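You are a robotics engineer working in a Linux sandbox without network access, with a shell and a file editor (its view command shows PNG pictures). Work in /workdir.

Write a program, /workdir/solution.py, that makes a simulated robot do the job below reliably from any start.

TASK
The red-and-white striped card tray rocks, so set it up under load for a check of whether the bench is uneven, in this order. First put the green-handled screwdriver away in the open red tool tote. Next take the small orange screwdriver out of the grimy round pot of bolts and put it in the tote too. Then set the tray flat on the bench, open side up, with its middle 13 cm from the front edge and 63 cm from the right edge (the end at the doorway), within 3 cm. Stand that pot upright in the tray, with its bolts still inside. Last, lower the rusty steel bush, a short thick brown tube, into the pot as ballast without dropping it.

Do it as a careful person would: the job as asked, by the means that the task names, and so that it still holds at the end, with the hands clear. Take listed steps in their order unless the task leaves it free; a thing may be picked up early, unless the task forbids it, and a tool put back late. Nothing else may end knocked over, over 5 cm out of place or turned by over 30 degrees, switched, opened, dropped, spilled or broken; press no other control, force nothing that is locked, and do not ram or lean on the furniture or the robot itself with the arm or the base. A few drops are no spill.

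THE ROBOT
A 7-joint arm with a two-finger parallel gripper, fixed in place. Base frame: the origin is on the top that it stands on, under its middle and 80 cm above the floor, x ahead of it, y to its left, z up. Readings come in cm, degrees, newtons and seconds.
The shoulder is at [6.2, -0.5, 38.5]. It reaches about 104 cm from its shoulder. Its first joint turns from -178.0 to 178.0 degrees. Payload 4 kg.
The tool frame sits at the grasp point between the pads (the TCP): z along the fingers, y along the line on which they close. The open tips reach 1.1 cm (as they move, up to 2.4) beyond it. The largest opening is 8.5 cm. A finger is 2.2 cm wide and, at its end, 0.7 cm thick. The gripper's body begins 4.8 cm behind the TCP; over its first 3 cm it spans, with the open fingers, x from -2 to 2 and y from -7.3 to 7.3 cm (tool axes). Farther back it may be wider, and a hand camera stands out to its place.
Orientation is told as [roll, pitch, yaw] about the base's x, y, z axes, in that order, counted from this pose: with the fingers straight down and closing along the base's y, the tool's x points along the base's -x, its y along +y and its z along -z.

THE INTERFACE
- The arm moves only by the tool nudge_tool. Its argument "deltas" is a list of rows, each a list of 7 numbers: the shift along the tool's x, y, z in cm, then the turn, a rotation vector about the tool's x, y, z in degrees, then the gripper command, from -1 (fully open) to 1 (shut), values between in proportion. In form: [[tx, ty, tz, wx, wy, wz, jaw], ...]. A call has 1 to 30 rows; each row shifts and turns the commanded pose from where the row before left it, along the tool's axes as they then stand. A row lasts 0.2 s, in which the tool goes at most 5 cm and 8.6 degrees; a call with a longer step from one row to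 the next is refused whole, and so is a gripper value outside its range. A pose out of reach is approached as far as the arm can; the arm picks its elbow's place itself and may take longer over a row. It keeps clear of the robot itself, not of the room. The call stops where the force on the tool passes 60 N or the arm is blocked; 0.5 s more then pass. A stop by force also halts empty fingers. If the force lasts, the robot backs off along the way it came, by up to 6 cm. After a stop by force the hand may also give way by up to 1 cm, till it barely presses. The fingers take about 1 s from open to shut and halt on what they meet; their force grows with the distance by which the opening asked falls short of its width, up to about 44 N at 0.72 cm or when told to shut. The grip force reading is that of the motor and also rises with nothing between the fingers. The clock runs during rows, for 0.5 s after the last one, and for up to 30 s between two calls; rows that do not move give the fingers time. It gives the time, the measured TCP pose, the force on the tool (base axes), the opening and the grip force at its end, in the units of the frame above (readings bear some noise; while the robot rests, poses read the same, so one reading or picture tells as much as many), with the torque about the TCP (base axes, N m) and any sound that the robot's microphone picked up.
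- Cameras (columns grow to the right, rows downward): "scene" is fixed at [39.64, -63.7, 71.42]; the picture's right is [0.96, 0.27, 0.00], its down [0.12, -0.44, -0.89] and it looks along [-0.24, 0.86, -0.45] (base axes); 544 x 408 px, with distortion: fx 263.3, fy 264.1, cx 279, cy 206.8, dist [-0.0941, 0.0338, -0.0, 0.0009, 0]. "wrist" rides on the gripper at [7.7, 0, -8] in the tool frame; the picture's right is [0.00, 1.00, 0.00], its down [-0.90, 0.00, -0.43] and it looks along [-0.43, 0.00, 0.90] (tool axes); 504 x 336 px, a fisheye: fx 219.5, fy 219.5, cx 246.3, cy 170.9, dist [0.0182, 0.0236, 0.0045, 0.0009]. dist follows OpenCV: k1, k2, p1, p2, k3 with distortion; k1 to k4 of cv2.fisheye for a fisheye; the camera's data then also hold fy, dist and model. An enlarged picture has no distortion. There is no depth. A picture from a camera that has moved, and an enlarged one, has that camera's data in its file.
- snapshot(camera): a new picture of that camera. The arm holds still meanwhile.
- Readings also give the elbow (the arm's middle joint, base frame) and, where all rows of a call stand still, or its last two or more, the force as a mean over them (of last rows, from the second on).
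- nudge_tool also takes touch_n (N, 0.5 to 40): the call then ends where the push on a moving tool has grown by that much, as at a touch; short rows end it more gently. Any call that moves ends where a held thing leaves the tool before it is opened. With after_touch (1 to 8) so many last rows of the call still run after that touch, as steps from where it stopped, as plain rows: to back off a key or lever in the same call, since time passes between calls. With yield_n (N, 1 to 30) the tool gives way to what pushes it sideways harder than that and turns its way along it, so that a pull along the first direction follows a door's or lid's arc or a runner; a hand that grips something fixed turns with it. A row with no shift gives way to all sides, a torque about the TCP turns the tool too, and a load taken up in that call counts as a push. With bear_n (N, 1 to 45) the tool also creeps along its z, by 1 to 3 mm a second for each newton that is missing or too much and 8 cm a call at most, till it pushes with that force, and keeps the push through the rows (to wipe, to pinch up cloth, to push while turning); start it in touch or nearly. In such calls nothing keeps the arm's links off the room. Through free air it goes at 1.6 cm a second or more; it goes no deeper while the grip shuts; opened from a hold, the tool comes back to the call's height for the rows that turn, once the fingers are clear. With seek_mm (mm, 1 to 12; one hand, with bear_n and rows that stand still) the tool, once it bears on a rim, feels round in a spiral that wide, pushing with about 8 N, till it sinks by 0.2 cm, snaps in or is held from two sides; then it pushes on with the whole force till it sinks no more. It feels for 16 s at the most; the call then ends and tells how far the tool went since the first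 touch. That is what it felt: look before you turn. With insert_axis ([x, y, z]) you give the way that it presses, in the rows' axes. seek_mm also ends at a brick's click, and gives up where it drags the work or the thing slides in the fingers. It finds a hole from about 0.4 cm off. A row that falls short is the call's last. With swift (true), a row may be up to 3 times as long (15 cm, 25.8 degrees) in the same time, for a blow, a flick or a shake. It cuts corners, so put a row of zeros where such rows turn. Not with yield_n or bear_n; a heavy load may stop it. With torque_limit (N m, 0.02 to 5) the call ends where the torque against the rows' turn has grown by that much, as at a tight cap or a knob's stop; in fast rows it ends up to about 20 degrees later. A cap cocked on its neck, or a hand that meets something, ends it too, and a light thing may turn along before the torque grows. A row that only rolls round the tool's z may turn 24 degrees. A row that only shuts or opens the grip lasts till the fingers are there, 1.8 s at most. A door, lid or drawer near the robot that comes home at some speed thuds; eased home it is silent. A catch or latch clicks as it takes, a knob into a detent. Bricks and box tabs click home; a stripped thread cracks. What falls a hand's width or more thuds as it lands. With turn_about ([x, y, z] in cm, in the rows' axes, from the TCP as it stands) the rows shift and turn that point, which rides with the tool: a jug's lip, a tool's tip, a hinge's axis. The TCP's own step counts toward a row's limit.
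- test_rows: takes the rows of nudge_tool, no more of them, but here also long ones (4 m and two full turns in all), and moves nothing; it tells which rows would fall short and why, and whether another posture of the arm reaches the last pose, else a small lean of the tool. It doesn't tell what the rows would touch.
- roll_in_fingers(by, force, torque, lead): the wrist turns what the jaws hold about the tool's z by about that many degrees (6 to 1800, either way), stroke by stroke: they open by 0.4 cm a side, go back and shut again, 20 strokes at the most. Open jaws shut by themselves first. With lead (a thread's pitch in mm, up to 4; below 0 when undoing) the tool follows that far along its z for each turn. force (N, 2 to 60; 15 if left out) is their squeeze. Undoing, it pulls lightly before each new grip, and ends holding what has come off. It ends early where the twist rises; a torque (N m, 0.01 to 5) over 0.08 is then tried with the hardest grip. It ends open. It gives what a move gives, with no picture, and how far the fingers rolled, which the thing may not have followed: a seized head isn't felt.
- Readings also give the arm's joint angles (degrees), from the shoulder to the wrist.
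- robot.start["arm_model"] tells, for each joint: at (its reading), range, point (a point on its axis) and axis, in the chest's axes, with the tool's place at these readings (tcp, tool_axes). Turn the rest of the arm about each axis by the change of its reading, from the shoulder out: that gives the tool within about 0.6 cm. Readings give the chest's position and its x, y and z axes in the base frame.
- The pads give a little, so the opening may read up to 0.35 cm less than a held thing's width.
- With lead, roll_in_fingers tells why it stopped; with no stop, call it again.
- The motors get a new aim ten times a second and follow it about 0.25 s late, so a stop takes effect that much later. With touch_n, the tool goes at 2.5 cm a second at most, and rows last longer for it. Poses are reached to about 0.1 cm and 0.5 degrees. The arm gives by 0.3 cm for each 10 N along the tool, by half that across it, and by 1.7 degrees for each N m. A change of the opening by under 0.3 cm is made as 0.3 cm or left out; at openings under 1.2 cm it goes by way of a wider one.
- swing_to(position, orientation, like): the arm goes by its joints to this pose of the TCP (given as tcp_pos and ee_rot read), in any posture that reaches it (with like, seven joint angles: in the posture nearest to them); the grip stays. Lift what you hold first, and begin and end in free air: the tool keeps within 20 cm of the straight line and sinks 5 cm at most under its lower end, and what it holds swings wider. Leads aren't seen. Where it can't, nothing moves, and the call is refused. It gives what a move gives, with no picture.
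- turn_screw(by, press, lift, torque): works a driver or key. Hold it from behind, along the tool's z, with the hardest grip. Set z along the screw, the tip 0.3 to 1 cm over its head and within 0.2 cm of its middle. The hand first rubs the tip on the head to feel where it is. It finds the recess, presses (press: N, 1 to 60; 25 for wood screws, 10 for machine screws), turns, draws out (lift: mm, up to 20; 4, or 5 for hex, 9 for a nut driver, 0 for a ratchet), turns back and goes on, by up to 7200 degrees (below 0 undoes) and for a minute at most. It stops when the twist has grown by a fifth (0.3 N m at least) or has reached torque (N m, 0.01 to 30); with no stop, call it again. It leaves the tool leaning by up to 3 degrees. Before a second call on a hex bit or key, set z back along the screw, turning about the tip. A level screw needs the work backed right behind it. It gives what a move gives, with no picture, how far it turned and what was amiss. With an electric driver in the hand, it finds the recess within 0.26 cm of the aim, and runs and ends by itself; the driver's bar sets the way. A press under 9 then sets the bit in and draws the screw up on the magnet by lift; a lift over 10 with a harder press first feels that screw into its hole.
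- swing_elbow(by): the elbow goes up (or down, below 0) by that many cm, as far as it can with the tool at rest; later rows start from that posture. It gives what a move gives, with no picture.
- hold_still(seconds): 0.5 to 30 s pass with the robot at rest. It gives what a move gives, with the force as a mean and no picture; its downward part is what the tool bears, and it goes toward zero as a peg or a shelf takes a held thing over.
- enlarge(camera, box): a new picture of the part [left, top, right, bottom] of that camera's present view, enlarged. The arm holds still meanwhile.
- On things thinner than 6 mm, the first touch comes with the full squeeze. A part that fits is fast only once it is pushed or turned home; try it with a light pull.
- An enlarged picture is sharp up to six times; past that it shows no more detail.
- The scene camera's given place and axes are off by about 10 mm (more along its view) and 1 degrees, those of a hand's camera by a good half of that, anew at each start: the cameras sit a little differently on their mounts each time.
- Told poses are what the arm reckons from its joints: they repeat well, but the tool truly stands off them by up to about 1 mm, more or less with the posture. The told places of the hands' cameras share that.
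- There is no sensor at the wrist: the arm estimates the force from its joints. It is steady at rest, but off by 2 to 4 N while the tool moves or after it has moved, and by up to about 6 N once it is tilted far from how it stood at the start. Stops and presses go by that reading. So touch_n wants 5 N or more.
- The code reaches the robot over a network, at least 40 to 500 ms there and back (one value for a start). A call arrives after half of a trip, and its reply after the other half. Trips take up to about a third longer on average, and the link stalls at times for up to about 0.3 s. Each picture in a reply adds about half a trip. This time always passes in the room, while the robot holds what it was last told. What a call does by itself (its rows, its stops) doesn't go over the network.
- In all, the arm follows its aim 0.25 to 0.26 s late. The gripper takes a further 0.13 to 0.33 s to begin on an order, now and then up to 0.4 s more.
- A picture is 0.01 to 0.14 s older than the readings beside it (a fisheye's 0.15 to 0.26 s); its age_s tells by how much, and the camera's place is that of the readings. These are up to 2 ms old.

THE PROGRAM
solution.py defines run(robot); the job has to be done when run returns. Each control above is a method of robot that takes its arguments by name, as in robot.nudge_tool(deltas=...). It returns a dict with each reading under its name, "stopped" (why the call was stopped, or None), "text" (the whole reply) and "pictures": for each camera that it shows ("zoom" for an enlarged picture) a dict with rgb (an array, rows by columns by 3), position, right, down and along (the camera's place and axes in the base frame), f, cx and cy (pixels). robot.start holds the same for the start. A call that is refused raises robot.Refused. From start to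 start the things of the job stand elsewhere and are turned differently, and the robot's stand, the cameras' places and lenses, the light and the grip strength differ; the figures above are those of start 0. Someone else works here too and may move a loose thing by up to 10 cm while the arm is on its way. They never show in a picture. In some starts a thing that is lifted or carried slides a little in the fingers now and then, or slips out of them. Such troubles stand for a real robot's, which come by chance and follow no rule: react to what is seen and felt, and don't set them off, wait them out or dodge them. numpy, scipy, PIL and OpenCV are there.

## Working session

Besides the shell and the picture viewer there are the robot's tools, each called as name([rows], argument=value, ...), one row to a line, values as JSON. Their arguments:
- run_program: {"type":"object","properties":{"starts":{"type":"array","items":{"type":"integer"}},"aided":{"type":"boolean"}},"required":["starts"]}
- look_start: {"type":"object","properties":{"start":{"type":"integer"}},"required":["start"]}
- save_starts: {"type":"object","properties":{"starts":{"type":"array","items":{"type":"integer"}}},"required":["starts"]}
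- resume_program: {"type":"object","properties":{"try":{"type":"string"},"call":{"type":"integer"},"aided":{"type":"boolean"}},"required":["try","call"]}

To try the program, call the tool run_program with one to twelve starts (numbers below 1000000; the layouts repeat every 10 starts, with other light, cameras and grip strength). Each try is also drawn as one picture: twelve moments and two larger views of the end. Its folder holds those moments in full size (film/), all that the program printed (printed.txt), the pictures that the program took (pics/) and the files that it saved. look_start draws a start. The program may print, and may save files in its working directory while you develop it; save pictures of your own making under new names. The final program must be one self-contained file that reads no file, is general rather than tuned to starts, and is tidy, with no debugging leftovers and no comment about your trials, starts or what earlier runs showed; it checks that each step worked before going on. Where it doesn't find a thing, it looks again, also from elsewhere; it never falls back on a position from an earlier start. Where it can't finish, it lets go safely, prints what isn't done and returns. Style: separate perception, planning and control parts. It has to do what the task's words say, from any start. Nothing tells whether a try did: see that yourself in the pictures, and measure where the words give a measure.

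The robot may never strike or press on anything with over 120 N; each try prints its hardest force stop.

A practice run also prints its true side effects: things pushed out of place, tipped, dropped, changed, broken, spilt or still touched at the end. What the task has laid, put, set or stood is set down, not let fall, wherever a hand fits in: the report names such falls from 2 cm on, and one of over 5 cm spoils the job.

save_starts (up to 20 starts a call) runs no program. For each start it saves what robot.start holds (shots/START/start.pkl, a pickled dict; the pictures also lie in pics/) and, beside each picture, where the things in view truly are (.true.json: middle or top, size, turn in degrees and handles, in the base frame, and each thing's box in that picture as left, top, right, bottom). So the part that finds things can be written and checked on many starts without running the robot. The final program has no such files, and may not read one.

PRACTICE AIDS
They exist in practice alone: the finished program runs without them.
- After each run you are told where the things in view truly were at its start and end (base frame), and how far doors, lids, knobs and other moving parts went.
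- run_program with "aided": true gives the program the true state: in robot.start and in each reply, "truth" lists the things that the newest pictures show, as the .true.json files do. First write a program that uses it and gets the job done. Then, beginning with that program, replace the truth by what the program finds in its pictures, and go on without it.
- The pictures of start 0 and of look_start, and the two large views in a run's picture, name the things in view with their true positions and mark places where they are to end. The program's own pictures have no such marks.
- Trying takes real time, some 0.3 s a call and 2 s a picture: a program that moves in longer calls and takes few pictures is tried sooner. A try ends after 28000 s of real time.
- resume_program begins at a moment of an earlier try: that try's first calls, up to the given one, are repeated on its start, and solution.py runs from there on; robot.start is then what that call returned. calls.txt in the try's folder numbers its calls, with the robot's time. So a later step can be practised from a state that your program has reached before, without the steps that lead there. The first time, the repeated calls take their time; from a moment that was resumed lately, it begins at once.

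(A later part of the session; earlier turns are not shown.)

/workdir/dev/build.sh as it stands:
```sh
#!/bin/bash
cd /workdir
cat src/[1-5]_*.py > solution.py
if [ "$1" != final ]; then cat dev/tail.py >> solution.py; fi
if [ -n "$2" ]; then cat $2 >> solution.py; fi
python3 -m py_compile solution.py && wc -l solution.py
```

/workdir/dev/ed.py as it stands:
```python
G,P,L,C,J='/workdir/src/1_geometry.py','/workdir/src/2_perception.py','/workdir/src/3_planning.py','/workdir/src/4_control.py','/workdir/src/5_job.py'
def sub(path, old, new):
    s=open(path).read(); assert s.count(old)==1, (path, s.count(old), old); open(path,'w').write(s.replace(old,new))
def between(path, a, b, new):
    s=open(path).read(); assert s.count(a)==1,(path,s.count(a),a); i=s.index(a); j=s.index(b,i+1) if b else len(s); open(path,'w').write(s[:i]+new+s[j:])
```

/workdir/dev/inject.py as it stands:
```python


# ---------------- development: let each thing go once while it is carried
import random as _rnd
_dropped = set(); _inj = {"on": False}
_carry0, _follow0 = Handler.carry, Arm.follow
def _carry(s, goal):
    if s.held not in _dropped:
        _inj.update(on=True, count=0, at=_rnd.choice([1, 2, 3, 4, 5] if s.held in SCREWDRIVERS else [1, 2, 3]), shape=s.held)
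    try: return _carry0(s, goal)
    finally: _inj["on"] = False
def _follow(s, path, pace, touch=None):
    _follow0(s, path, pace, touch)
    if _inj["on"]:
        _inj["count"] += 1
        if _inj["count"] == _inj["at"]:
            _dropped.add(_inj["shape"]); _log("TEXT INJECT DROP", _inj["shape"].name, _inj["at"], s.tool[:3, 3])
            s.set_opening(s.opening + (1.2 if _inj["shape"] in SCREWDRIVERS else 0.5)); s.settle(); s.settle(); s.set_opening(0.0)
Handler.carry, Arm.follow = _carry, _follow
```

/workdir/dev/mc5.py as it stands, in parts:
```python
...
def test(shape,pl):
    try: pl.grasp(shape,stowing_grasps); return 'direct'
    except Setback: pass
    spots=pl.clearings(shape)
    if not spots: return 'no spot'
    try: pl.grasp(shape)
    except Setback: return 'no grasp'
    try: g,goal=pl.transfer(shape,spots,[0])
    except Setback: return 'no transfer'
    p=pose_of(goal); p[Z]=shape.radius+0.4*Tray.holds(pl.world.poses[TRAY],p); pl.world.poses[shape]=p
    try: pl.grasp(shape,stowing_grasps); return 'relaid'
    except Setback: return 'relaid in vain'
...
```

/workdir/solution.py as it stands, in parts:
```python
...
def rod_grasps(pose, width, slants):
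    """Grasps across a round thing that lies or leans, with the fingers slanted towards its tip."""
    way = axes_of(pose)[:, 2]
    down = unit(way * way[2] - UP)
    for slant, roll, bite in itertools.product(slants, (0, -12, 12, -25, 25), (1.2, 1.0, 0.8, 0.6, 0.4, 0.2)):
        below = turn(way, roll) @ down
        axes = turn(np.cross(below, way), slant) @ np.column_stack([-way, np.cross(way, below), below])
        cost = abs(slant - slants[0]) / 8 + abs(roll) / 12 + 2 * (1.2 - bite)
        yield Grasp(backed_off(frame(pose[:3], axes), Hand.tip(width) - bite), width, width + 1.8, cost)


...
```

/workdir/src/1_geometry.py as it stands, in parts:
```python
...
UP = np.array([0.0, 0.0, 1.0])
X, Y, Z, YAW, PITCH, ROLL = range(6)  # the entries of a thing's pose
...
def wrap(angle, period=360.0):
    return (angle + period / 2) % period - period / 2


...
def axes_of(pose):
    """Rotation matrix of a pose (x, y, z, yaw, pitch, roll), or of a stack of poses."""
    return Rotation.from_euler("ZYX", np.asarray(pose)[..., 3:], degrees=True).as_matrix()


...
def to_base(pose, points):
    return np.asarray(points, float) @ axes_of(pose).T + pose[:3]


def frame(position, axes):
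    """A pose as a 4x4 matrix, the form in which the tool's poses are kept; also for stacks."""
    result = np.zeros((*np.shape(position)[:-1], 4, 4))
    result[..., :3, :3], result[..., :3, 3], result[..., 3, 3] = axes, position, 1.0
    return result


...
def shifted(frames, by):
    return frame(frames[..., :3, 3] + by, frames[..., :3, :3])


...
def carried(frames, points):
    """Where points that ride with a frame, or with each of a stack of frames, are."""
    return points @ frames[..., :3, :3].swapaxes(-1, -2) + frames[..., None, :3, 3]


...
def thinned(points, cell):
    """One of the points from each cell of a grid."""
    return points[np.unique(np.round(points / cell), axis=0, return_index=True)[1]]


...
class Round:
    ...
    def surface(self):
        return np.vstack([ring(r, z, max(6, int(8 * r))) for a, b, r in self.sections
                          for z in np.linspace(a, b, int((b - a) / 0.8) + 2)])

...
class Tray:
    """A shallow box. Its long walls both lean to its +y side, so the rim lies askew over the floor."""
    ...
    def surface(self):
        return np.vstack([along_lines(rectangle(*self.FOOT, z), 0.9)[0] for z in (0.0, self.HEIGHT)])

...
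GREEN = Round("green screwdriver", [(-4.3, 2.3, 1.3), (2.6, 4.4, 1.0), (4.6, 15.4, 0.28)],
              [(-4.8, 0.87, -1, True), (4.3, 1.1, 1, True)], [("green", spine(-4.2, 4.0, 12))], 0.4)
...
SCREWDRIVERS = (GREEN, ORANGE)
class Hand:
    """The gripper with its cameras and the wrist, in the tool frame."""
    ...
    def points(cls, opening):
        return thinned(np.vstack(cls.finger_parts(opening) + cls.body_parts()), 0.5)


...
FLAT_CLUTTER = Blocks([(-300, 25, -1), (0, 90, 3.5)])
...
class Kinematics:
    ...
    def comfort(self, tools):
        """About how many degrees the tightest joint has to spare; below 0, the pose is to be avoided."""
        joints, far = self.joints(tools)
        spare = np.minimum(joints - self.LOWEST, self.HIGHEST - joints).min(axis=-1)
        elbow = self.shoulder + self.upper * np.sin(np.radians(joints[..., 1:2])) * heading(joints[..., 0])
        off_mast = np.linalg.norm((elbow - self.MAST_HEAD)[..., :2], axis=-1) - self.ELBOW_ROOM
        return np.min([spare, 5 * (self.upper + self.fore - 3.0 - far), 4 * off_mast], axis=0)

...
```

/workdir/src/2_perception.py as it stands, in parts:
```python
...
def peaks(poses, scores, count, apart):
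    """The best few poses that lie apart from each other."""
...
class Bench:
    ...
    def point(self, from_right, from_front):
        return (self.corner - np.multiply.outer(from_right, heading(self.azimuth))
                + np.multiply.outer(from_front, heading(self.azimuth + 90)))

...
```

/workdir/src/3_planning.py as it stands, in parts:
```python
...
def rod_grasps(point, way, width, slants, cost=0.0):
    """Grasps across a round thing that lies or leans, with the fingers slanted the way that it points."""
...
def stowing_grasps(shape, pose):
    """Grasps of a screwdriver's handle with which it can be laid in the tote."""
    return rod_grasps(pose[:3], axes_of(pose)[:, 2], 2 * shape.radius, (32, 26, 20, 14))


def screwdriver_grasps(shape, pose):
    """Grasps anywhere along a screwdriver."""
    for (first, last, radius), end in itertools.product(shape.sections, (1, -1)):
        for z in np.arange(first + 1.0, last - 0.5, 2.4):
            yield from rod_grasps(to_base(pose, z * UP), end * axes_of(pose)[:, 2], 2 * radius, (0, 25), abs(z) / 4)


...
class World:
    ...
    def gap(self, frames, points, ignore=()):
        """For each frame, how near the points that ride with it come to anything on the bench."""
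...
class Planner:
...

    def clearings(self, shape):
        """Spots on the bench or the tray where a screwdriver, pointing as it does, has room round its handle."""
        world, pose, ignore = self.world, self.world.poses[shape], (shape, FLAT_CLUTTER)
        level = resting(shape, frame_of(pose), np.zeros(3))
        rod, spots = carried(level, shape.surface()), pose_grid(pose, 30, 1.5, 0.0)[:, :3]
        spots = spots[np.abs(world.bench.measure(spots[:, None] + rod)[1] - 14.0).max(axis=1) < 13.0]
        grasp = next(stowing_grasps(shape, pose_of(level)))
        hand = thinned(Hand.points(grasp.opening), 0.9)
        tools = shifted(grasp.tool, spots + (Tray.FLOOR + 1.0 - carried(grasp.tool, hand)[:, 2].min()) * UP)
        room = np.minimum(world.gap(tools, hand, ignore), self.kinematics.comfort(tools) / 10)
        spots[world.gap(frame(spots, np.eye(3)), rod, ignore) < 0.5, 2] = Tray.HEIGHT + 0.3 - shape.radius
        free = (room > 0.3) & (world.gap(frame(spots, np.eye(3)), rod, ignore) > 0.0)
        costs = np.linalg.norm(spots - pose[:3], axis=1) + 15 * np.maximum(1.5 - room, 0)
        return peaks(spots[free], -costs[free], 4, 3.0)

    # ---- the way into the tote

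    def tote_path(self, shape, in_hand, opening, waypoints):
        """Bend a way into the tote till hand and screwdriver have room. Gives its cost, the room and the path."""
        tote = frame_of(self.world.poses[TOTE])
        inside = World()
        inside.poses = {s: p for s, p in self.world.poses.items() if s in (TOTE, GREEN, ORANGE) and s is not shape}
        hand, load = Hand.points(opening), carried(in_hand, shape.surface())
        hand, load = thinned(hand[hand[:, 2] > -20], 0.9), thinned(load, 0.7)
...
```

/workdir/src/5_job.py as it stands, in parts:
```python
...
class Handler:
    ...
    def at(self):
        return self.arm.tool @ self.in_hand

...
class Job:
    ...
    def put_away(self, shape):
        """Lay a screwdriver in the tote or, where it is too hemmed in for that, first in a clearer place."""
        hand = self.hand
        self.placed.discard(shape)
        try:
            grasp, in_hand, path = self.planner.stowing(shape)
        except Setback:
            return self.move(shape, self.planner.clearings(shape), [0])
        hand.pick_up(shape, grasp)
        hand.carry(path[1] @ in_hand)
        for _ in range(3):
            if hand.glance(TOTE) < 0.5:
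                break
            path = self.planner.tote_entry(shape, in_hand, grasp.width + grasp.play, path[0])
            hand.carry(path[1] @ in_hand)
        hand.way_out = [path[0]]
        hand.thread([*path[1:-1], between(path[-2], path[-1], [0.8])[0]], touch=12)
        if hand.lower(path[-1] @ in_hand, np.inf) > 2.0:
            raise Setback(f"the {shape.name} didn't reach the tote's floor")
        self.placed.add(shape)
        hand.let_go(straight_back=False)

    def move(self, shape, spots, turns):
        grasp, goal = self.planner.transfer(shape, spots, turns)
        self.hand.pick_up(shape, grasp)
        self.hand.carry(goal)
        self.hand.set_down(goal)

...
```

```bash
cd /workdir && python3 - <<'E'
exec(open('/workdir/dev/ed.py').read())
between(L,"    def clearings(","    # ---- the way into the tote",'''    def clearings(self, shape):
        """Spots where a screwdriver has room round its handle, and the turn that makes it point to the back."""
        world, pose, ignore = self.world, self.world.poses[shape], (shape, FLAT_CLUTTER)
        laid = np.r_[0, 0, shape.radius, world.bench.azimuth + 90, 90, 0]
        from_right, from_front = np.meshgrid(np.arange(5.0, 100.0), np.arange(6.0, 26.0 - shape.reach))
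        spots = world.bench.point(from_right.ravel(), from_front.ravel())
        grasp, rod = next(stowing_grasps(shape, laid)), to_base(laid, shape.surface())
        hand = thinned(Hand.points(grasp.opening), 0.9)
        tools = shifted(grasp.tool, spots + (Tray.FLOOR + 1.0 - carried(grasp.tool, hand)[:, 2].min()) * UP)
        room = np.minimum(world.gap(tools, hand, ignore), self.kinematics.comfort(tools) / 10)
        spots[world.gap(frame(spots, np.eye(3)), rod, ignore) < 0.5, 2] = Tray.HEIGHT + 0.5 - shape.radius
        free = (room > 0.3) & (world.gap(frame(spots, np.eye(3)), rod, ignore) > 0.0)
        costs = np.linalg.norm(spots - pose[:3], axis=1) + 15 * np.maximum(1.5 - room, 0)
        return peaks(spots[free], -costs[free], 4, 3.0), [wrap(laid[YAW] - pose[YAW])]

''')
sub(J,"self.move(shape, self.planner.clearings(shape), [0])","self.move(shape, *self.planner.clearings(shape))")
sub('dev/mc5.py',"spots=pl.clearings(shape)","spots,turns=pl.clearings(shape)")
sub('dev/mc5.py',"spots,[0])","spots,turns)")
E
(timeout 570 python3 dev/mc5.py wall pot & timeout 570 python3 dev/mc5.py any; wait)
```

```text
any green screwdriver {'relaid': 11, 'direct': 7, 'no grasp': 2} 39s
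any orange screwdriver {'no grasp': 15, 'direct': 2, 'no transfer': 2, 'relaid': 1} 25s
wall green screwdriver {'relaid': 11, 'direct': 8, 'no grasp': 1} 77s
pot orange screwdriver {'direct': 18, 'no grasp': 2} 5s
```

```bash
cd /workdir && python3 - <<'E'
exec(open('/workdir/dev/ed.py').read())
sub(L,"""    for (first, last, radius), end in itertools.product(shape.sections, (1, -1)):
        for z in np.arange(first + 1.0, last - 0.5, 2.4):
            yield from rod_grasps(to_base(pose, z * UP), end * axes_of(pose)[:, 2], 2 * radius, (0, 25), abs(z) / 4)
""","""    way = axes_of(pose)[:, 2]
    for (first, last, radius), end in itertools.product(shape.sections, (1, -1)):
        for z in np.arange(first + 1.0, last - 0.5, 2.4):
            yield from rod_grasps(pose[:3] + z * way, end * way, 2 * radius, (0, 28, -28), abs(z) / 4)
""")
E
(timeout 570 python3 dev/mc5.py wall pot & timeout 570 python3 dev/mc5.py any; wait); awk 'length>120' src/*.py; dev/build.sh dev dev/inject.py
```

```text
any green screwdriver {'relaid': 11, 'direct': 7, 'no grasp': 2} 40s
any orange screwdriver {'no grasp': 16, 'direct': 2, 'relaid': 1, 'no transfer': 1} 25s
wall green screwdriver {'relaid': 11, 'direct': 8, 'no grasp': 1} 82s
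pot orange screwdriver {'direct': 18, 'no transfer': 1, 'relaid': 1} 12s
2034 solution.py
```

```bash
cd /workdir && python3 - <<'E'
s=open('dev/inject.py').read()
s=s.replace("at=_rnd.choice([1, 2, 3, 4, 5] if s.held in SCREWDRIVERS else [1, 2, 3])","at=(3 if s.at[0, 3] < 35 else 5) if s.held is GREEN else _rnd.choice([1, 2, 3])")
open('dev/inject.py','w').write(s)
E
dev/build.sh dev dev/inject.py
```

```text
2034 solution.py
```

run_program(starts=[1,3,4,5,6,7], aided=true)

```text
start 1: the program ran to its end; ended at 493 s after 278 calls; force stops 0; side effects: none; picture: runs/029_start1/film.png
truly, at the start (base frame, cm): green screwdriver middle [42.4, 9.4, 2.5], turned 90.0 degrees; open red tool tote middle [88.0, 1.0, 9.0], turned 0.0 degrees; small orange screwdriver middle [59.1, -5.0, 3.1], turned 15.0 degrees; striped card tray middle [42.4, -0.6, 1.1], turned 90.0 degrees; bench front strip top [47.0, 1.0, 0.0], turned 0.0 degrees; grimy bolt pot middle [59.0, -5.0, 3.3], turned 0.0 degrees; striped card tray top [42.4, -0.6, 0.2], turned 90.0 degrees; rusty steel bush middle [61.0, 5.5, 3.3], turned 165.0 degrees
truly, at the end (base frame, cm): green screwdriver middle [41.2, 3.0, 2.1], turned 95.0 degrees; open red tool tote middle [88.0, 1.0, 9.0], turned 0.0 degrees; small orange screwdriver middle [59.1, -5.0, 3.1], turned 15.0 degrees; striped card tray middle [42.5, -0.6, 1.1], turned 90.0 degrees; bench front strip top [47.0, 1.0, 0.0], turned 0.0 degrees; grimy bolt pot middle [59.0, -5.0, 3.3], turned 0.0 degrees; striped card tray top [42.5, -0.6, 0.2], turned 90.0 degrees; rusty steel bush middle [61.0, 5.5, 3.3], turned 165.0 degrees; thread tape spool middle [64.0, 19.5, 1.3], turned 10.0 degrees; floral cloth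 middle [32.2, 31.8, 0.4], its own corners [[11.6, 13.4, 0.1], [53.0, 14.9, 0.1], [53.0, 49.3, 0.1], [10.6, 47.7, 0.1]], 84% lying open; black knurled idle screw middle [68.0, 25.7, 11.2], turned -102.0 degrees; teal solenoid coil middle [75.2, 19.5, 2.5], turned -35.0 degrees
Setback: the green screwdriver slipped out of the fingers
Setback: something is in the way of the green screwdriver
Setback: the arm stopped on its way (stopped in row 3: the held thing left the tool; the commanded pose is now the measured one)
Setback: the green screwdriver slipped out of the fingers
Setback: the tool tote isn't where it was
Setback: the arm stopped on its way (out of reach)
Not done: green screwdriver in the tote; orange screwdriver in the tote; tray at its place; pot upright in the tray; bush in the pot

start 3: the program ran to its end; ended at 886 s after 515 calls; force stops 0; side effects: none; picture: runs/029_start3/film.png
truly, at the start (base frame, cm): green screwdriver middle [29.9, 5.8, 2.5], turned 90.0 degrees; open red tool tote middle [88.0, 1.0, 9.0], turned 0.0 degrees; small orange screwdriver middle [59.1, -5.0, 3.1], turned 15.0 degrees; striped card tray middle [29.9, -4.2, 1.1], turned 90.0 degrees; bench front strip top [47.0, 1.0, 0.0], turned 0.0 degrees; grimy bolt pot middle [59.0, -5.0, 3.3], turned 0.0 degrees; striped card tray top [29.9, -4.2, 0.2], turned 90.0 degrees; rusty steel bush middle [43.6, -3.7, 3.3], turned 136.0 degrees; black knurled idle screw middle [68.0, 25.7, 11.2], turned -102.0 degrees; black-lidded gas reducer middle [66.7, 33.3, 5.8], turned -102.0 degrees; floral cloth middle [32.2, 31.8, 0.4], its own corners [[11.6, 13.4, 0.1], [53.0, 14.9, 0.1], [53.0, 49.3, 0.1], [10.6, 47.7, 0.1]], 84% lying open
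truly, at the end (base frame, cm): green screwdriver middle [87.0, 1.5, 1.5], turned 63.0 degrees; open red tool tote middle [88.0, 1.0, 9.0], turned 0.0 degrees; small orange screwdriver middle [79.7, 2.9, 0.9], turned 6.0 degrees; striped card tray middle [47.7, 1.4, 1.0], turned 90.0 degrees; bench front strip top [47.0, 1.0, 0.0], turned 0.0 degrees; grimy bolt pot middle [47.8, 1.3, 3.7], turned 2.0 degrees; striped card tray top [47.7, 1.4, 0.2], turned 90.0 degrees; rusty steel bush middle [46.4, 0.6, 4.6], turned 114.0 degrees; dark bolt middle [49.8, 3.3, 1.5], turned -12.0 degrees; dark bolt middle [50.3, 1.4, 1.5], turned 1.0 degrees; dark bolt middle [49.9, -0.4, 1.5], turned 4.0 degrees; thread tape spool middle [64.0, 19.5, 1.3], turned 10.0 degrees; black knurled idle screw middle [68.0, 25.7, 11.2], turned -102.0 degrees; teal solenoid coil middle [75.2, 19.5, 2.5], turned -35.0 degrees; black-lidded gas reducer middle [66.7, 33.3, 5.8], turned -102.0 degrees; floral cloth middle [32.2, 31.8, 0.4], its own corners [[11.6, 13.4, 0.1], [53.0, 14.9, 0.1], [53.0, 49.3, 0.1], [10.6, 47.7, 0.1]], 84% lying open
truly, parts that move: probe rod slides from -85 (shut) to 0 (open) mm: -0 at the start, -0 to -0 on the way, -0 at the end
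Setback: the green screwdriver slipped out of the fingers
Setback: the tool tote isn't where it was
Setback: the orange screwdriver slipped out of the fingers
Setback: the card tray slipped out of the fingers
The job is done.

start 4: the program ran to its end; ended at 1399 s after 803 calls; force stops 0; side effects: orange driver was dropped, not set down; small orange screwdriver was let fall 13 cm into its place; picture: runs/029_start4/film.png
truly, at the start (base frame, cm): green screwdriver middle [14.8, 31.9, 2.5], turned 135.0 degrees; open red tool tote middle [61.5, 62.9, 9.0], turned 45.0 degrees; small orange screwdriver middle [45.4, 38.2, 3.1], turned 60.0 degrees; striped card tray middle [21.9, 24.8, 1.1], turned 135.0 degrees; bench front strip top [32.5, 33.9, 0.0], turned 45.0 degrees; grimy bolt pot middle [45.3, 38.2, 3.3], turned 45.0 degrees; striped card tray top [21.9, 24.8, 0.2], turned 135.0 degrees; rusty steel bush middle [31.9, 33.7, 3.3], turned 164.0 degrees; black knurled idle screw middle [30.0, 66.3, 11.2], turned -57.0 degrees; floral cloth middle [0.3, 45.3, 0.4], its own corners [[-1.2, 17.6, 0.1], [26.9, 48.1, 0.1], [2.6, 72.3, 0.1], [-26.3, 41.2, 0.1]], 84% lying open; black-lidded gas reducer middle [23.7, 70.7, 5.8], turned -57.0 degrees
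truly, at the end (base frame, cm): green screwdriver middle [60.7, 62.0, 1.5], turned 108.0 degrees; open red tool tote middle [61.5, 62.9, 9.0], turned 45.0 degrees; striped card tray middle [21.5, 23.9, 1.1], turned 142.0 degrees; bench front strip top [32.5, 33.9, 0.0], turned 45.0 degrees; grimy bolt pot middle [45.3, 38.2, 3.3], turned 45.0 degrees; striped card tray top [21.5, 23.9, 0.2], turned 142.0 degrees; rusty steel bush middle [31.9, 33.7, 3.3], turned 164.0 degrees; black knurled idle screw middle [30.0, 66.3, 11.2], turned -57.0 degrees; teal solenoid coil middle [39.4, 67.0, 2.5], turned 10.0 degrees; hex key middle [49.9, 74.7, 0.7], turned 47.0 degrees; knurled coil nut middle [39.3, 75.3, 1.2], turned 45.0 degrees; thread tape spool middle [31.5, 59.0, 1.3], turned 55.0 degrees; black-lidded gas reducer middle [23.7, 70.7, 5.8], turned -57.0 degrees; 19 mm spanner middle [44.7, 87.9, 0.9], turned 48.0 degrees; bottle cap middle [19.8, 91.2, 22.3], turned 45.0 degrees; ball pein hammer middle [34.8, 92.2, 1.6], turned 45.0 degrees
Setback: the green screwdriver slipped out of the fingers
Setback: the arm stopped on its way (stopped in row 3: the held thing left the tool; the commanded pose is now the measured one)
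Setback: the tool tote isn't where it was
Setback: the tool tote isn't where it was
Setback: something is in the way of the green screwdriver
Setback: the orange screwdriver slipped out of the fingers
Setback: the orange screwdriver can't be found
Setback: the orange screwdriver can't be found
Setback: the orange screwdriver can't be found
Setback: the orange screwdriver can't be found
Setback: the orange screwdriver can't be found
Not done: orange screwdriver in the tote; tray at its place; pot upright in the tray; bush in the pot

start 5: the program ran to its end; ended at 733 s after 473 calls; force stops 0; side effects: none; picture: runs/029_start5/film.png
truly, at the start (base frame, cm): green screwdriver middle [33.2, 7.9, 2.5], turned 90.0 degrees; open red tool tote middle [93.2, -1.0, 9.0], turned 172.0 degrees; small orange screwdriver middle [59.1, -5.0, 3.1], turned 15.0 degrees; striped card tray middle [33.2, -2.1, 1.1], turned 90.0 degrees; bench front strip top [47.0, 1.0, 0.0], turned 0.0 degrees; grimy bolt pot middle [59.0, -5.0, 3.3], turned 0.0 degrees; striped card tray top [33.2, -2.1, 0.2], turned 90.0 degrees; rusty steel bush middle [44.6, 8.8, 3.3], turned 115.0 degrees
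truly, at the end (base frame, cm): green screwdriver middle [91.9, -0.9, 1.5], turned 54.0 degrees; open red tool tote middle [93.2, -1.0, 9.0], turned 172.0 degrees; small orange screwdriver middle [85.7, 1.1, 0.9], turned 7.0 degrees; striped card tray middle [47.3, 1.0, 1.0], turned 90.0 degrees; bench front strip top [47.0, 1.0, 0.0], turned 0.0 degrees; grimy bolt pot middle [47.3, 1.2, 3.7], turned -2.0 degrees; striped card tray top [47.3, 1.0, 0.2], turned 90.0 degrees; rusty steel bush middle [45.2, 2.8, 5.5], turned 112.0 degrees; dark bolt middle [46.6, -1.4, 1.5], turned -26.0 degrees; dark bolt middle [46.0, 1.3, 1.6], turned 2.0 degrees; dark bolt middle [47.9, 2.9, 1.5], turned -5.0 degrees; thread tape spool middle [64.0, 19.5, 1.3], turned 10.0 degrees; black knurled idle screw middle [68.0, 25.7, 11.2], turned -102.0 degrees; teal solenoid coil middle [75.2, 19.5, 2.5], turned -35.0 degrees; black-lidded gas reducer middle [66.7, 33.3, 5.8], turned -102.0 degrees
Setback: the green screwdriver slipped out of the fingers
Setback: the orange screwdriver slipped out of the fingers
Setback: the steel bush isn't where it was
Setback: the card tray slipped out of the fingers
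The job is done.

start 6: the program ran to its end; ended at 707 s after 340 calls; force stops 0; side effects: pot bolt tipped; orange driver is still touched; picture: runs/029_start6/film.png
truly, at the start (base frame, cm): green screwdriver middle [42.1, 5.5, 2.5], turned 90.0 degrees; open red tool tote middle [88.0, 1.0, 9.0], turned 0.0 degrees; small orange screwdriver middle [59.1, -5.0, 3.1], turned 15.0 degrees; striped card tray middle [42.1, -4.5, 1.1], turned 90.0 degrees; bench front strip top [47.0, 1.0, 0.0], turned 0.0 degrees; grimy bolt pot middle [59.0, -5.0, 3.3], turned 0.0 degrees; striped card tray top [42.1, -4.5, 0.2], turned 90.0 degrees; rusty steel bush middle [62.1, 7.9, 3.3], turned 150.0 degrees
truly, at the end (base frame, cm): green screwdriver middle [81.8, 1.2, 3.4], turned 72.0 degrees; open red tool tote middle [88.0, 1.0, 9.0], turned 0.0 degrees; small orange screwdriver middle [82.7, 9.0, 25.1], turned -122.0 degrees; striped card tray middle [42.1, -4.5, 1.1], turned 90.0 degrees; bench front strip top [47.0, 1.0, 0.0], turned 0.0 degrees; grimy bolt pot middle [59.0, -5.0, 3.3], turned 0.0 degrees; striped card tray top [42.1, -4.5, 0.2], turned 90.0 degrees; rusty steel bush middle [62.1, 7.9, 3.3], turned 150.0 degrees; black knurled idle screw middle [68.0, 25.7, 11.2], turned -102.0 degrees; teal solenoid coil middle [75.2, 19.5, 2.5], turned -35.0 degrees; hex key middle [88.1, 17.5, 0.7], turned 2.0 degrees; knurled coil nut middle [81.0, 25.5, 1.2], turned 0.0 degrees; thread tape spool middle [64.0, 19.5, 1.3], turned 10.0 degrees; black-lidded gas reducer middle [66.7, 33.3, 5.8], turned -102.0 degrees; 19 mm spanner middle [93.7, 30.5, 0.9], turned 3.0 degrees; bottle cap middle [78.5, 50.5, 22.3], turned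 0.0 degrees
Setback: the green screwdriver slipped out of the fingers
Setback: the orange screwdriver slipped out of the fingers
Setback: the arm stopped on its way (out of reach)
Setback: the arm stopped on its way (out of reach)
Setback: the arm stopped on its way (out of reach)
Setback: the arm stopped on its way (out of reach)
Setback: the arm stopped on its way (out of reach)
Not done: orange screwdriver in the tote; tray at its place; pot upright in the tray; bush in the pot

start 7: the program ran to its end; ended at 1009 s after 549 calls; force stops 0; side effects: none; picture: runs/029_start7/film.png
truly, at the start (base frame, cm): green screwdriver middle [16.2, 23.8, 2.5], turned 135.0 degrees; open red tool tote middle [61.5, 62.9, 9.0], turned 45.0 degrees; small orange screwdriver middle [45.4, 38.2, 3.1], turned 60.0 degrees; striped card tray middle [23.3, 16.8, 1.1], turned 135.0 degrees; bench front strip top [32.5, 33.9, 0.0], turned 45.0 degrees; grimy bolt pot middle [45.3, 38.2, 3.3], turned 45.0 degrees; striped card tray top [23.3, 16.8, 0.2], turned 135.0 degrees; rusty steel bush middle [32.0, 34.9, 3.3], turned 87.0 degrees
truly, at the end (base frame, cm): green screwdriver middle [60.0, 62.1, 1.5], turned 110.0 degrees; open red tool tote middle [61.5, 62.9, 9.0], turned 45.0 degrees; small orange screwdriver middle [55.4, 56.0, 0.9], turned -151.0 degrees; striped card tray middle [32.8, 34.2, 1.0], turned 135.0 degrees; bench front strip top [32.5, 33.9, 0.0], turned 45.0 degrees; grimy bolt pot middle [32.5, 34.5, 3.7], turned 45.0 degrees; striped card tray top [32.8, 34.2, 0.2], turned 135.0 degrees; rusty steel bush middle [31.8, 33.7, 5.4], turned 85.0 degrees; dark bolt middle [31.0, 35.8, 1.5], turned 41.0 degrees;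 dark bolt middle [31.0, 33.5, 1.5], turned 48.0 degrees; dark bolt middle [32.6, 32.4, 1.5], turned 45.0 degrees; thread tape spool middle [31.5, 59.0, 1.3], turned 55.0 degrees; black knurled idle screw middle [30.0, 66.3, 11.2], turned -57.0 degrees; teal solenoid coil middle [39.4, 67.0, 2.5], turned 10.0 degrees; black-lidded gas reducer middle [23.7, 70.7, 5.8], turned -57.0 degrees; floral cloth middle [0.3, 45.3, 0.4], its own corners [[-1.2, 17.6, 0.1], [26.9, 48.1, 0.1], [2.6, 72.3, 0.1], [-26.3, 41.2, 0.1]], 84% lying open
Setback: the green screwdriver slipped out of the fingers
Setback: the orange screwdriver slipped out of the fingers
Setback: the orange screwdriver isn't where it was
Setback: the steel bush isn't where it was
Setback: the arm stopped on its way (stopped in row 3: the held thing left the tool; the commanded pose is now the measured one)
Setback: the pot of bolts slipped out of the fingers
The job is done.
```

```bash
cd /workdir && awk '/INJECT DROP orange/{f=1} f' runs/029_start6/log.txt | cut -c1-230 | grep -v "find_tote\|LOCATE" | head -70
```

```text
TEXT INJECT DROP orange screwdriver 1 [57.68 -3.3  16.22]
      truth in hand [18.5   4.71 15.32] at [50.2, 14.0, 0.6] tilt 88
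   #141 nudge 2  t279.7 p[57.69, -3.29, 16.22] r[-0.1, -0.9, -52.2] F[-0.4, 0.0, -4.3] w2.72/0.1 q [45, -18, 90, 18, 47, 117]  
   #144 nudge 2  t283.9 p[57.69, -3.29, 16.21] r[-0.1, -0.9, -52.2] F[-0.4, 0.0, -4.3] w0.0/19.8 q [45, -18, 90, 18, 47, 117]  
!! SETBACK in check_grip: the orange screwdriver slipped out of the fingers
RECOVER ()
   #146 nudge 2  t287.6 p[57.69, -3.29, 16.21] r[0.0, -0.9, -52.2] F[-0.3, -0.2, -4.4] w8.48/0.2 q [45, -18, 90, 18, 47, 117]  
   #147 nudge 18  t292.0 p[74.35, -16.43, 36.76] r[-8.1, 34.4, -143.8] F[-2.1, 0.8, -2.2] w8.48/0.0 q [53, -16, 42, -21, 77, 66]  
   #150 nudge 10  t296.5 p[73.78, 11.78, 39.05] r[23.7, 11.2, -142.8] F[0.6, -1.4, 0.6] w8.48/0.1 q [41, 9, 56, 13, 66, 15]  
   #153 nudge 10  t301.5 p[57.84, -2.24, 20.07] r[2.8, -7.6, -149.8] F[-0.2, -0.5, -0.5] w8.48/0.0 q [44, 5, 82, 3, 60, 28]  
   #156 nudge 8  t305.8 p[48.52, -10.73, 16.21] r[0.7, 31.5, -139.5] F[-0.4, -0.4, -1.7] w8.48/0.1 q [46, -41, 121, -11, 12, 85]  
   #157 swing 0  t308.8 p[48.52, -10.74, 16.17] r[0.6, 31.5, -139.6] F[-0.3, -0.1, -1.1] w8.48/0.0 q [38, -10, 122, -66, 27, 137]  
 find_screwdriver orange screwdriver v[24, 25] None 0.0s
SEARCH (orange screwdriver, [57.7  -3.31  0.  ])
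   #160 nudge 10  t313.5 p[55.73, 0.76, 32.69] r[5.8, -3.9, -109.1] F[-0.3, -1.8, -0.2] w8.48/0.0 q [27, 20, 88, -4, 62, 73]  
   #163 nudge 8  t317.5 p[53.91, -16.91, 29.92] r[-11.8, 24.0, -134.6] F[-0.3, 0.6, -2.5] w8.48/0.1 q [37, 16, 81, -35, 77, 100]  
 find_screwdriver orange screwdriver v[26, 27] [ 51.3   11.5    1.05 114.71  91.89   0.  ] e0.69 c0.95 s1.00 ERR [ 0.01 -0.14  0.36] tyaw 25.0 ttilt 88/92 0.5s
   #166 nudge 10  t322.7 p[45.6, 3.88, 18.07] r[9.2, 22.2, -106.5] F[0.2, -2.4, -0.4] w8.48/0.0 q [29, -6, 129, -62, 20, 140]  
   #169 nudge 8  t326.8 p[56.99, 8.28, 19.34] r[-17.4, 2.5, -94.0] F[-1.0, -0.8, -1.9] w8.48/0.0 q [53, 19, 68, -19, 79, 92]  
 find_screwdriver orange screwdriver v[28, 29] [ 51.29  11.51   1.07 114.68  93.17   0.  ] e0.71 c1.00 s1.00 ERR [ 0.   -0.13  0.33] tyaw 25.0 ttilt 88/93 0.6s
PUT_AWAY (orange screwdriver)
 tote_path (orange screwdriver) -> (4.82, 0.48, (F([82.82 -7.54 27.51] z[ 0.48 -0.12 -0.87]), F([82.82 -7.54 17.51] z[ 0.48 -0.12 -0.87]), F([81.31 -6.32 14.7 ] z[ 0.41  0.03 -0.91]), F([79.99 -4.03 12.96] z[ 0.53  0.4  -0.75]), F
 tote_path (orange screwdriver) -> (4.55, 0.49, (F([85.81 -7.53 27.5 ] z[ 0.48 -0.13 -0.87]), F([85.81 -7.53 17.5 ] z[ 0.48 -0.13 -0.87]), F([84.31 -6.32 14.7 ] z[ 0.41  0.03 -0.91]), F([82.58 -3.98 12.25] z[ 0.51  0.4  -0.76]), F
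 tote_path (orange screwdriver) -> (105.66, 0.00, (F([76.83 -7.55 27.51] z[ 0.48 -0.11 -0.87]), F([76.83 -7.55 17.51] z[ 0.48 -0.11 -0.87]), F([75.43 -6.47 14.83] z[ 0.4   0.04 -0.92]), F([74.06 -5.46 13.71] z[ 0.46  0.5  -0.74]),
 tote_path (orange screwdriver) -> (48.04, -0.16, (F([79.82 -7.55 27.51] z[ 0.48 -0.11 -0.87]), F([79.82 -7.55 17.51] z[ 0.48 -0.11 -0.87]), F([78.33 -6.32 14.65] z[ 0.4   0.03 -0.91]), F([77.21 -2.27 15.14] z[ 0.49  0.53 -0.7 ]),
 tote_path (orange screwdriver) -> (6.17, -0.09, (F([85.81  9.68 27.5 ] z[ 0.48  0.14 -0.86]), F([85.81  9.68 17.5 ] z[ 0.48  0.14 -0.86]), F([84.31  8.48 14.7 ] z[ 0.41 -0.03 -0.91]), F([83.02  5.88 12.28] z[ 0.55 -0.4  -0.74]), 
 tote_path (orange screwdriver) -> (1.80, 0.46, (F([79.81  9.68 27.5 ] z[ 0.48  0.13 -0.87]), F([79.81  9.68 17.5 ] z[ 0.48  0.13 -0.87]), F([78.17  8.36 14.59] z[ 0.42 -0.02 -0.91]), F([78.18  6.86 12.21] z[ 0.53 -0.37 -0.77]), F
 tote_path (orange screwdriver) -> (9.56, -0.19, (F([82.81  9.68 27.5 ] z[ 0.48  0.14 -0.86]), F([82.81  9.68 17.5 ] z[ 0.48  0.14 -0.86]), F([81.31  8.48 14.7 ] z[ 0.41 -0.03 -0.91]), F([78.07  6.71 13.07] z[ 0.55 -0.37 -0.75]), 
 tote_path (orange screwdriver) -> (0.83, 0.85, (F([76.82  9.68 27.5 ] z[ 0.48  0.12 -0.87]), F([76.82  9.68 17.5 ] z[ 0.48  0.12 -0.87]), F([75.05  8.3  14.55] z[ 0.41 -0.03 -0.91]), F([76.26  6.09 14.05] z[ 0.18 -0.67 -0.72]), F
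TAKE_HOLD (orange screwdriver, Grasp([51.51 11.02  2.84] z[-0.12  0.26 -0.96] x[ 0.4  -0.87 -0.29] c2.7))
   #172 nudge 30  t356.7 p[52.62, 8.74, 11.41] r[0.2, -16.9, 114.9] F[0.4, -1.5, -1.2] w8.48/0.1 q [56, 45, 96, -58, 66, -22]  
   #173 swing 0  t358.8 p[52.61, 8.67, 11.39] r[0.2, -16.8, 115.0] F[-1.7, 0.2, -0.7] w8.48/0.0 q [49, 14, 95, -34, 50, -39]  
   #174 nudge 2  t360.8 p[52.59, 8.67, 11.38] r[0.2, -16.8, 115.0] F[-1.7, 0.2, -0.6] w3.32/0.0 q [49, 14, 95, -34, 50, -39]  
   #175 nudge 9 10 t363.3 p[51.95, 9.86, 7.16] r[0.3, -16.9, 114.5] F[-0.3, -0.3, 0.7] w3.32/0.1 q [53, 12, 96, -37, 45, -37]  
 find_again orange screwdriver v[30] [ 51.38  11.45   1.07 114.68  93.17   0.  ] e0.70 c0.98 s1.00 ERR [ 0.09 -0.19  0.33] tyaw 25.0 ttilt 88/93 0.1s
 glance (orange screwdriver) -> 0.11 0.1s
   #178 nudge 10 10 t367.8 p[51.61, 11.05, 2.87] r[-0.2, -17.1, 114.6] F[-0.6, -0.5, 0.4] w3.32/0.0 q [58, 9, 96, -40, 39, -35]  
   #179 nudge 2  t369.6 p[51.61, 11.04, 2.89] r[-0.2, -17.1, 114.6] F[-0.5, -0.5, 0.6] w1.48/25.8 q [58, 9, 96, -40, 39, -35]  
      truth in hand [-2.48  0.03  3.14] at [50.2, 14.0, 1.8] tilt 88
   #180 nudge 3  t371.0 p[51.59, 11.02, 4.07] r[-0.2, -17.1, 114.6] F[-0.3, -0.3, -2.6] w1.48/26.2 q [57, 10, 97, -39, 40, -36]  
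CARRY (F([77.7   9.91 15.9 ] z[ 0.86 -0.51  0.01]))
   #181 nudge 5  t372.8 p[51.63, 11.08, 10.14] r[-0.2, -17.1, 114.6] F[-0.5, -0.3, -2.7] w1.48/25.6 q [50, 12, 97, -36, 46, -40]  
   #183 nudge 4  t375.6 p[54.82, 10.85, 10.11] r[0.9, -20.3, 95.9] F[-0.8, 0.1, -1.5] w1.48/26.2 q [51, 13, 95, -44, 47, -50]  
   #184 nudge 5  t377.4 p[58.58, 10.61, 10.25] r[4.0, -24.4, 73.6] F[-2.6, 0.5, -2.0] w1.48/26.0 q [53, 14, 94, -53, 46, -61]  
   #185 nudge 3  t378.8 p[58.53, 10.72, 13.51] r[4.0, -23.9, 73.5] F[0.0, 0.1, -3.0] w1.48/25.9 q [49, 16, 94, -50, 50, -65]  
   #187 nudge 3  t381.5 p[61.29, 10.48, 13.54] r[6.5, -25.7, 57.0] F[-2.9, 0.5, -2.4] w1.48/25.5 q [50, 16, 94, -57, 47, -74]  
   #188 nudge 3  t382.9 p[63.93, 10.45, 13.67] r[10.5, -26.6, 40.1] F[-1.6, -0.3, -2.7] w1.48/25.6 q [50, 17, 93, -63, 44, -85]  
   #189 nudge 3  t384.2 p[63.92, 10.31, 17.53] r[10.0, -26.7, 40.6] F[-0.9, -0.8, -3.0] w1.48/25.8 q [46, 19, 93, -60, 47, -89]  
   #191 nudge 8  t387.9 p[70.33, 10.06, 17.26] r[18.1, -24.9, 0.3] F[-1.8, -0.6, -1.9] w1.48/26.2 q [49, 24, 91, -70, 37, -121]  
   #192 swing 0  t389.1 p[70.39, 10.05, 17.39] r[18.1, -25.0, 0.4] F[-0.2, 0.4, -1.6] w1.48/25.3 q [48, 19, 91, -66, 35, -123]  
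   #193 nudge 8  t391.5 p[76.82, 9.67, 17.08] r[23.0, -19.2, -38.3] F[-1.2, -1.5, -0.4] w1.48/25.6 q [55, 35, 82, -65, 33, -173]  
   #194 swing 0  t392.7 p[76.81, 9.64, 17.11] r[23.1, -19.3, -38.3] F[-1.7, -0.9, -0.8] w1.48/26.1 q [54, 30, 81, -60, 30, -175]  
 find_again tool tote v[31] [87.89  0.68  0.   -0.7   0.    0.  ] e0.78 c0.86 s0.50 ERR [-0.11 -0.32  0.  ] tyaw 0.0 ttilt 0/0 0.3s
 glance (tool tote) -> 0.41 0.4s
   #198 nudge 1 12 t397.1 p[76.8, 9.65, 17.51] r[23.1, -19.2, -38.3] F[-0.5, -0.7, -1.4] w1.48/25.7 q [53, 31, 81, -60, 31, -176]  
   #199 nudge 8 12 t399.4 p[75.09, 8.36, 14.59] r[11.9, -21.4, -34.6] F[-0.2, -1.0, 0.7] w1.48/25.8 q [66, 60, 80, -73, 46, -175]  
   #200 nudge 25 12 t405.2 p[75.11, 8.3, 14.52] r[11.5, -22.1, -36.4] F[-1.1, -1.4, 0.1] w1.48/25.7 q [77, 80, 80, -88, 60, -176]  
!! SETBACK in thread: the arm stopped on its way (out of reach)
RECOVER ()
   #202 nudge 1 15 t407.5 p[75.09, 8.37, 14.66] r[12.0, -21.6, -34.6] F[-1.3, -0.9, -0.1] w1.48/26.2 q [76, 79, 80, -88, 61, -173]  
   #203 nudge 8 15 t409.9 p[76.75, 9.6, 17.47] r[23.1, -19.1, -38.1] F[-0.2, -0.9, -1.9] w1.48/25.7 q [72, 76, 82, -96, 63, -167]  
   #204 nudge 1 15 t411.1 p[76.83, 9.71, 17.1] r[23.1, -19.1, -38.1] F[-0.9, -1.4, 0.0] w1.48/25.8 q [72, 75, 82, -96, 62, -167]  
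   #205 nudge 21 15 t416.1 p[76.77, 9.66, 27.45] r[23.1, -19.1, -38.6] F[-0.6, -0.6, -1.8] w1.48/26.1 q [64, 81, 77, -86, 69, -175]  
CARRY (F([51.38 11.45  1.07] z[-0.42  0.91 -0.06]))
   #207 nudge 14  t421.0 p[64.12, 10.23, 27.77] r[10.7, -26.5, 38.6] F[-0.1, 0.8, -1.8] w1.48/25.9 q [55, 74, 89, -81, 87, -90]  
   #208 swing 0  t423.6 p[64.16, 10.27, 27.74] r[10.6, -26.5, 38.6] F[0.1, -0.9, -1.6] w1.48/25.8 q [38, 26, 88, -52, 58, -102]  
   #209 nudge 14  t427.1 p[51.62, 10.92, 27.71] r[0.1, -16.7, 114.6] F[0.0, -0.9, -2.8] w1.48/25.6 q [33, 16, 90, -26, 68, -53]  
SET_DOWN (F([51.38 11.45  1.07] z[-0.42  0.91 -0.06]))
   #211 nudge 1  t429.3 p[51.62, 10.96, 27.66] r[0.1, -16.7, 114.6] F[-0.3, -0.6, -2.8] w1.48/25.5 q [33, 16, 90, -26, 68, -53]  
   #212 nudge 30 10 t436.1 p[51.56, 11.02, 12.89] r[0.2, -16.8, 114.5] F[-1.4, -0.4, 0.2] w1.48/25.9 q [46, 12, 97, -32, 49, -44]  
```

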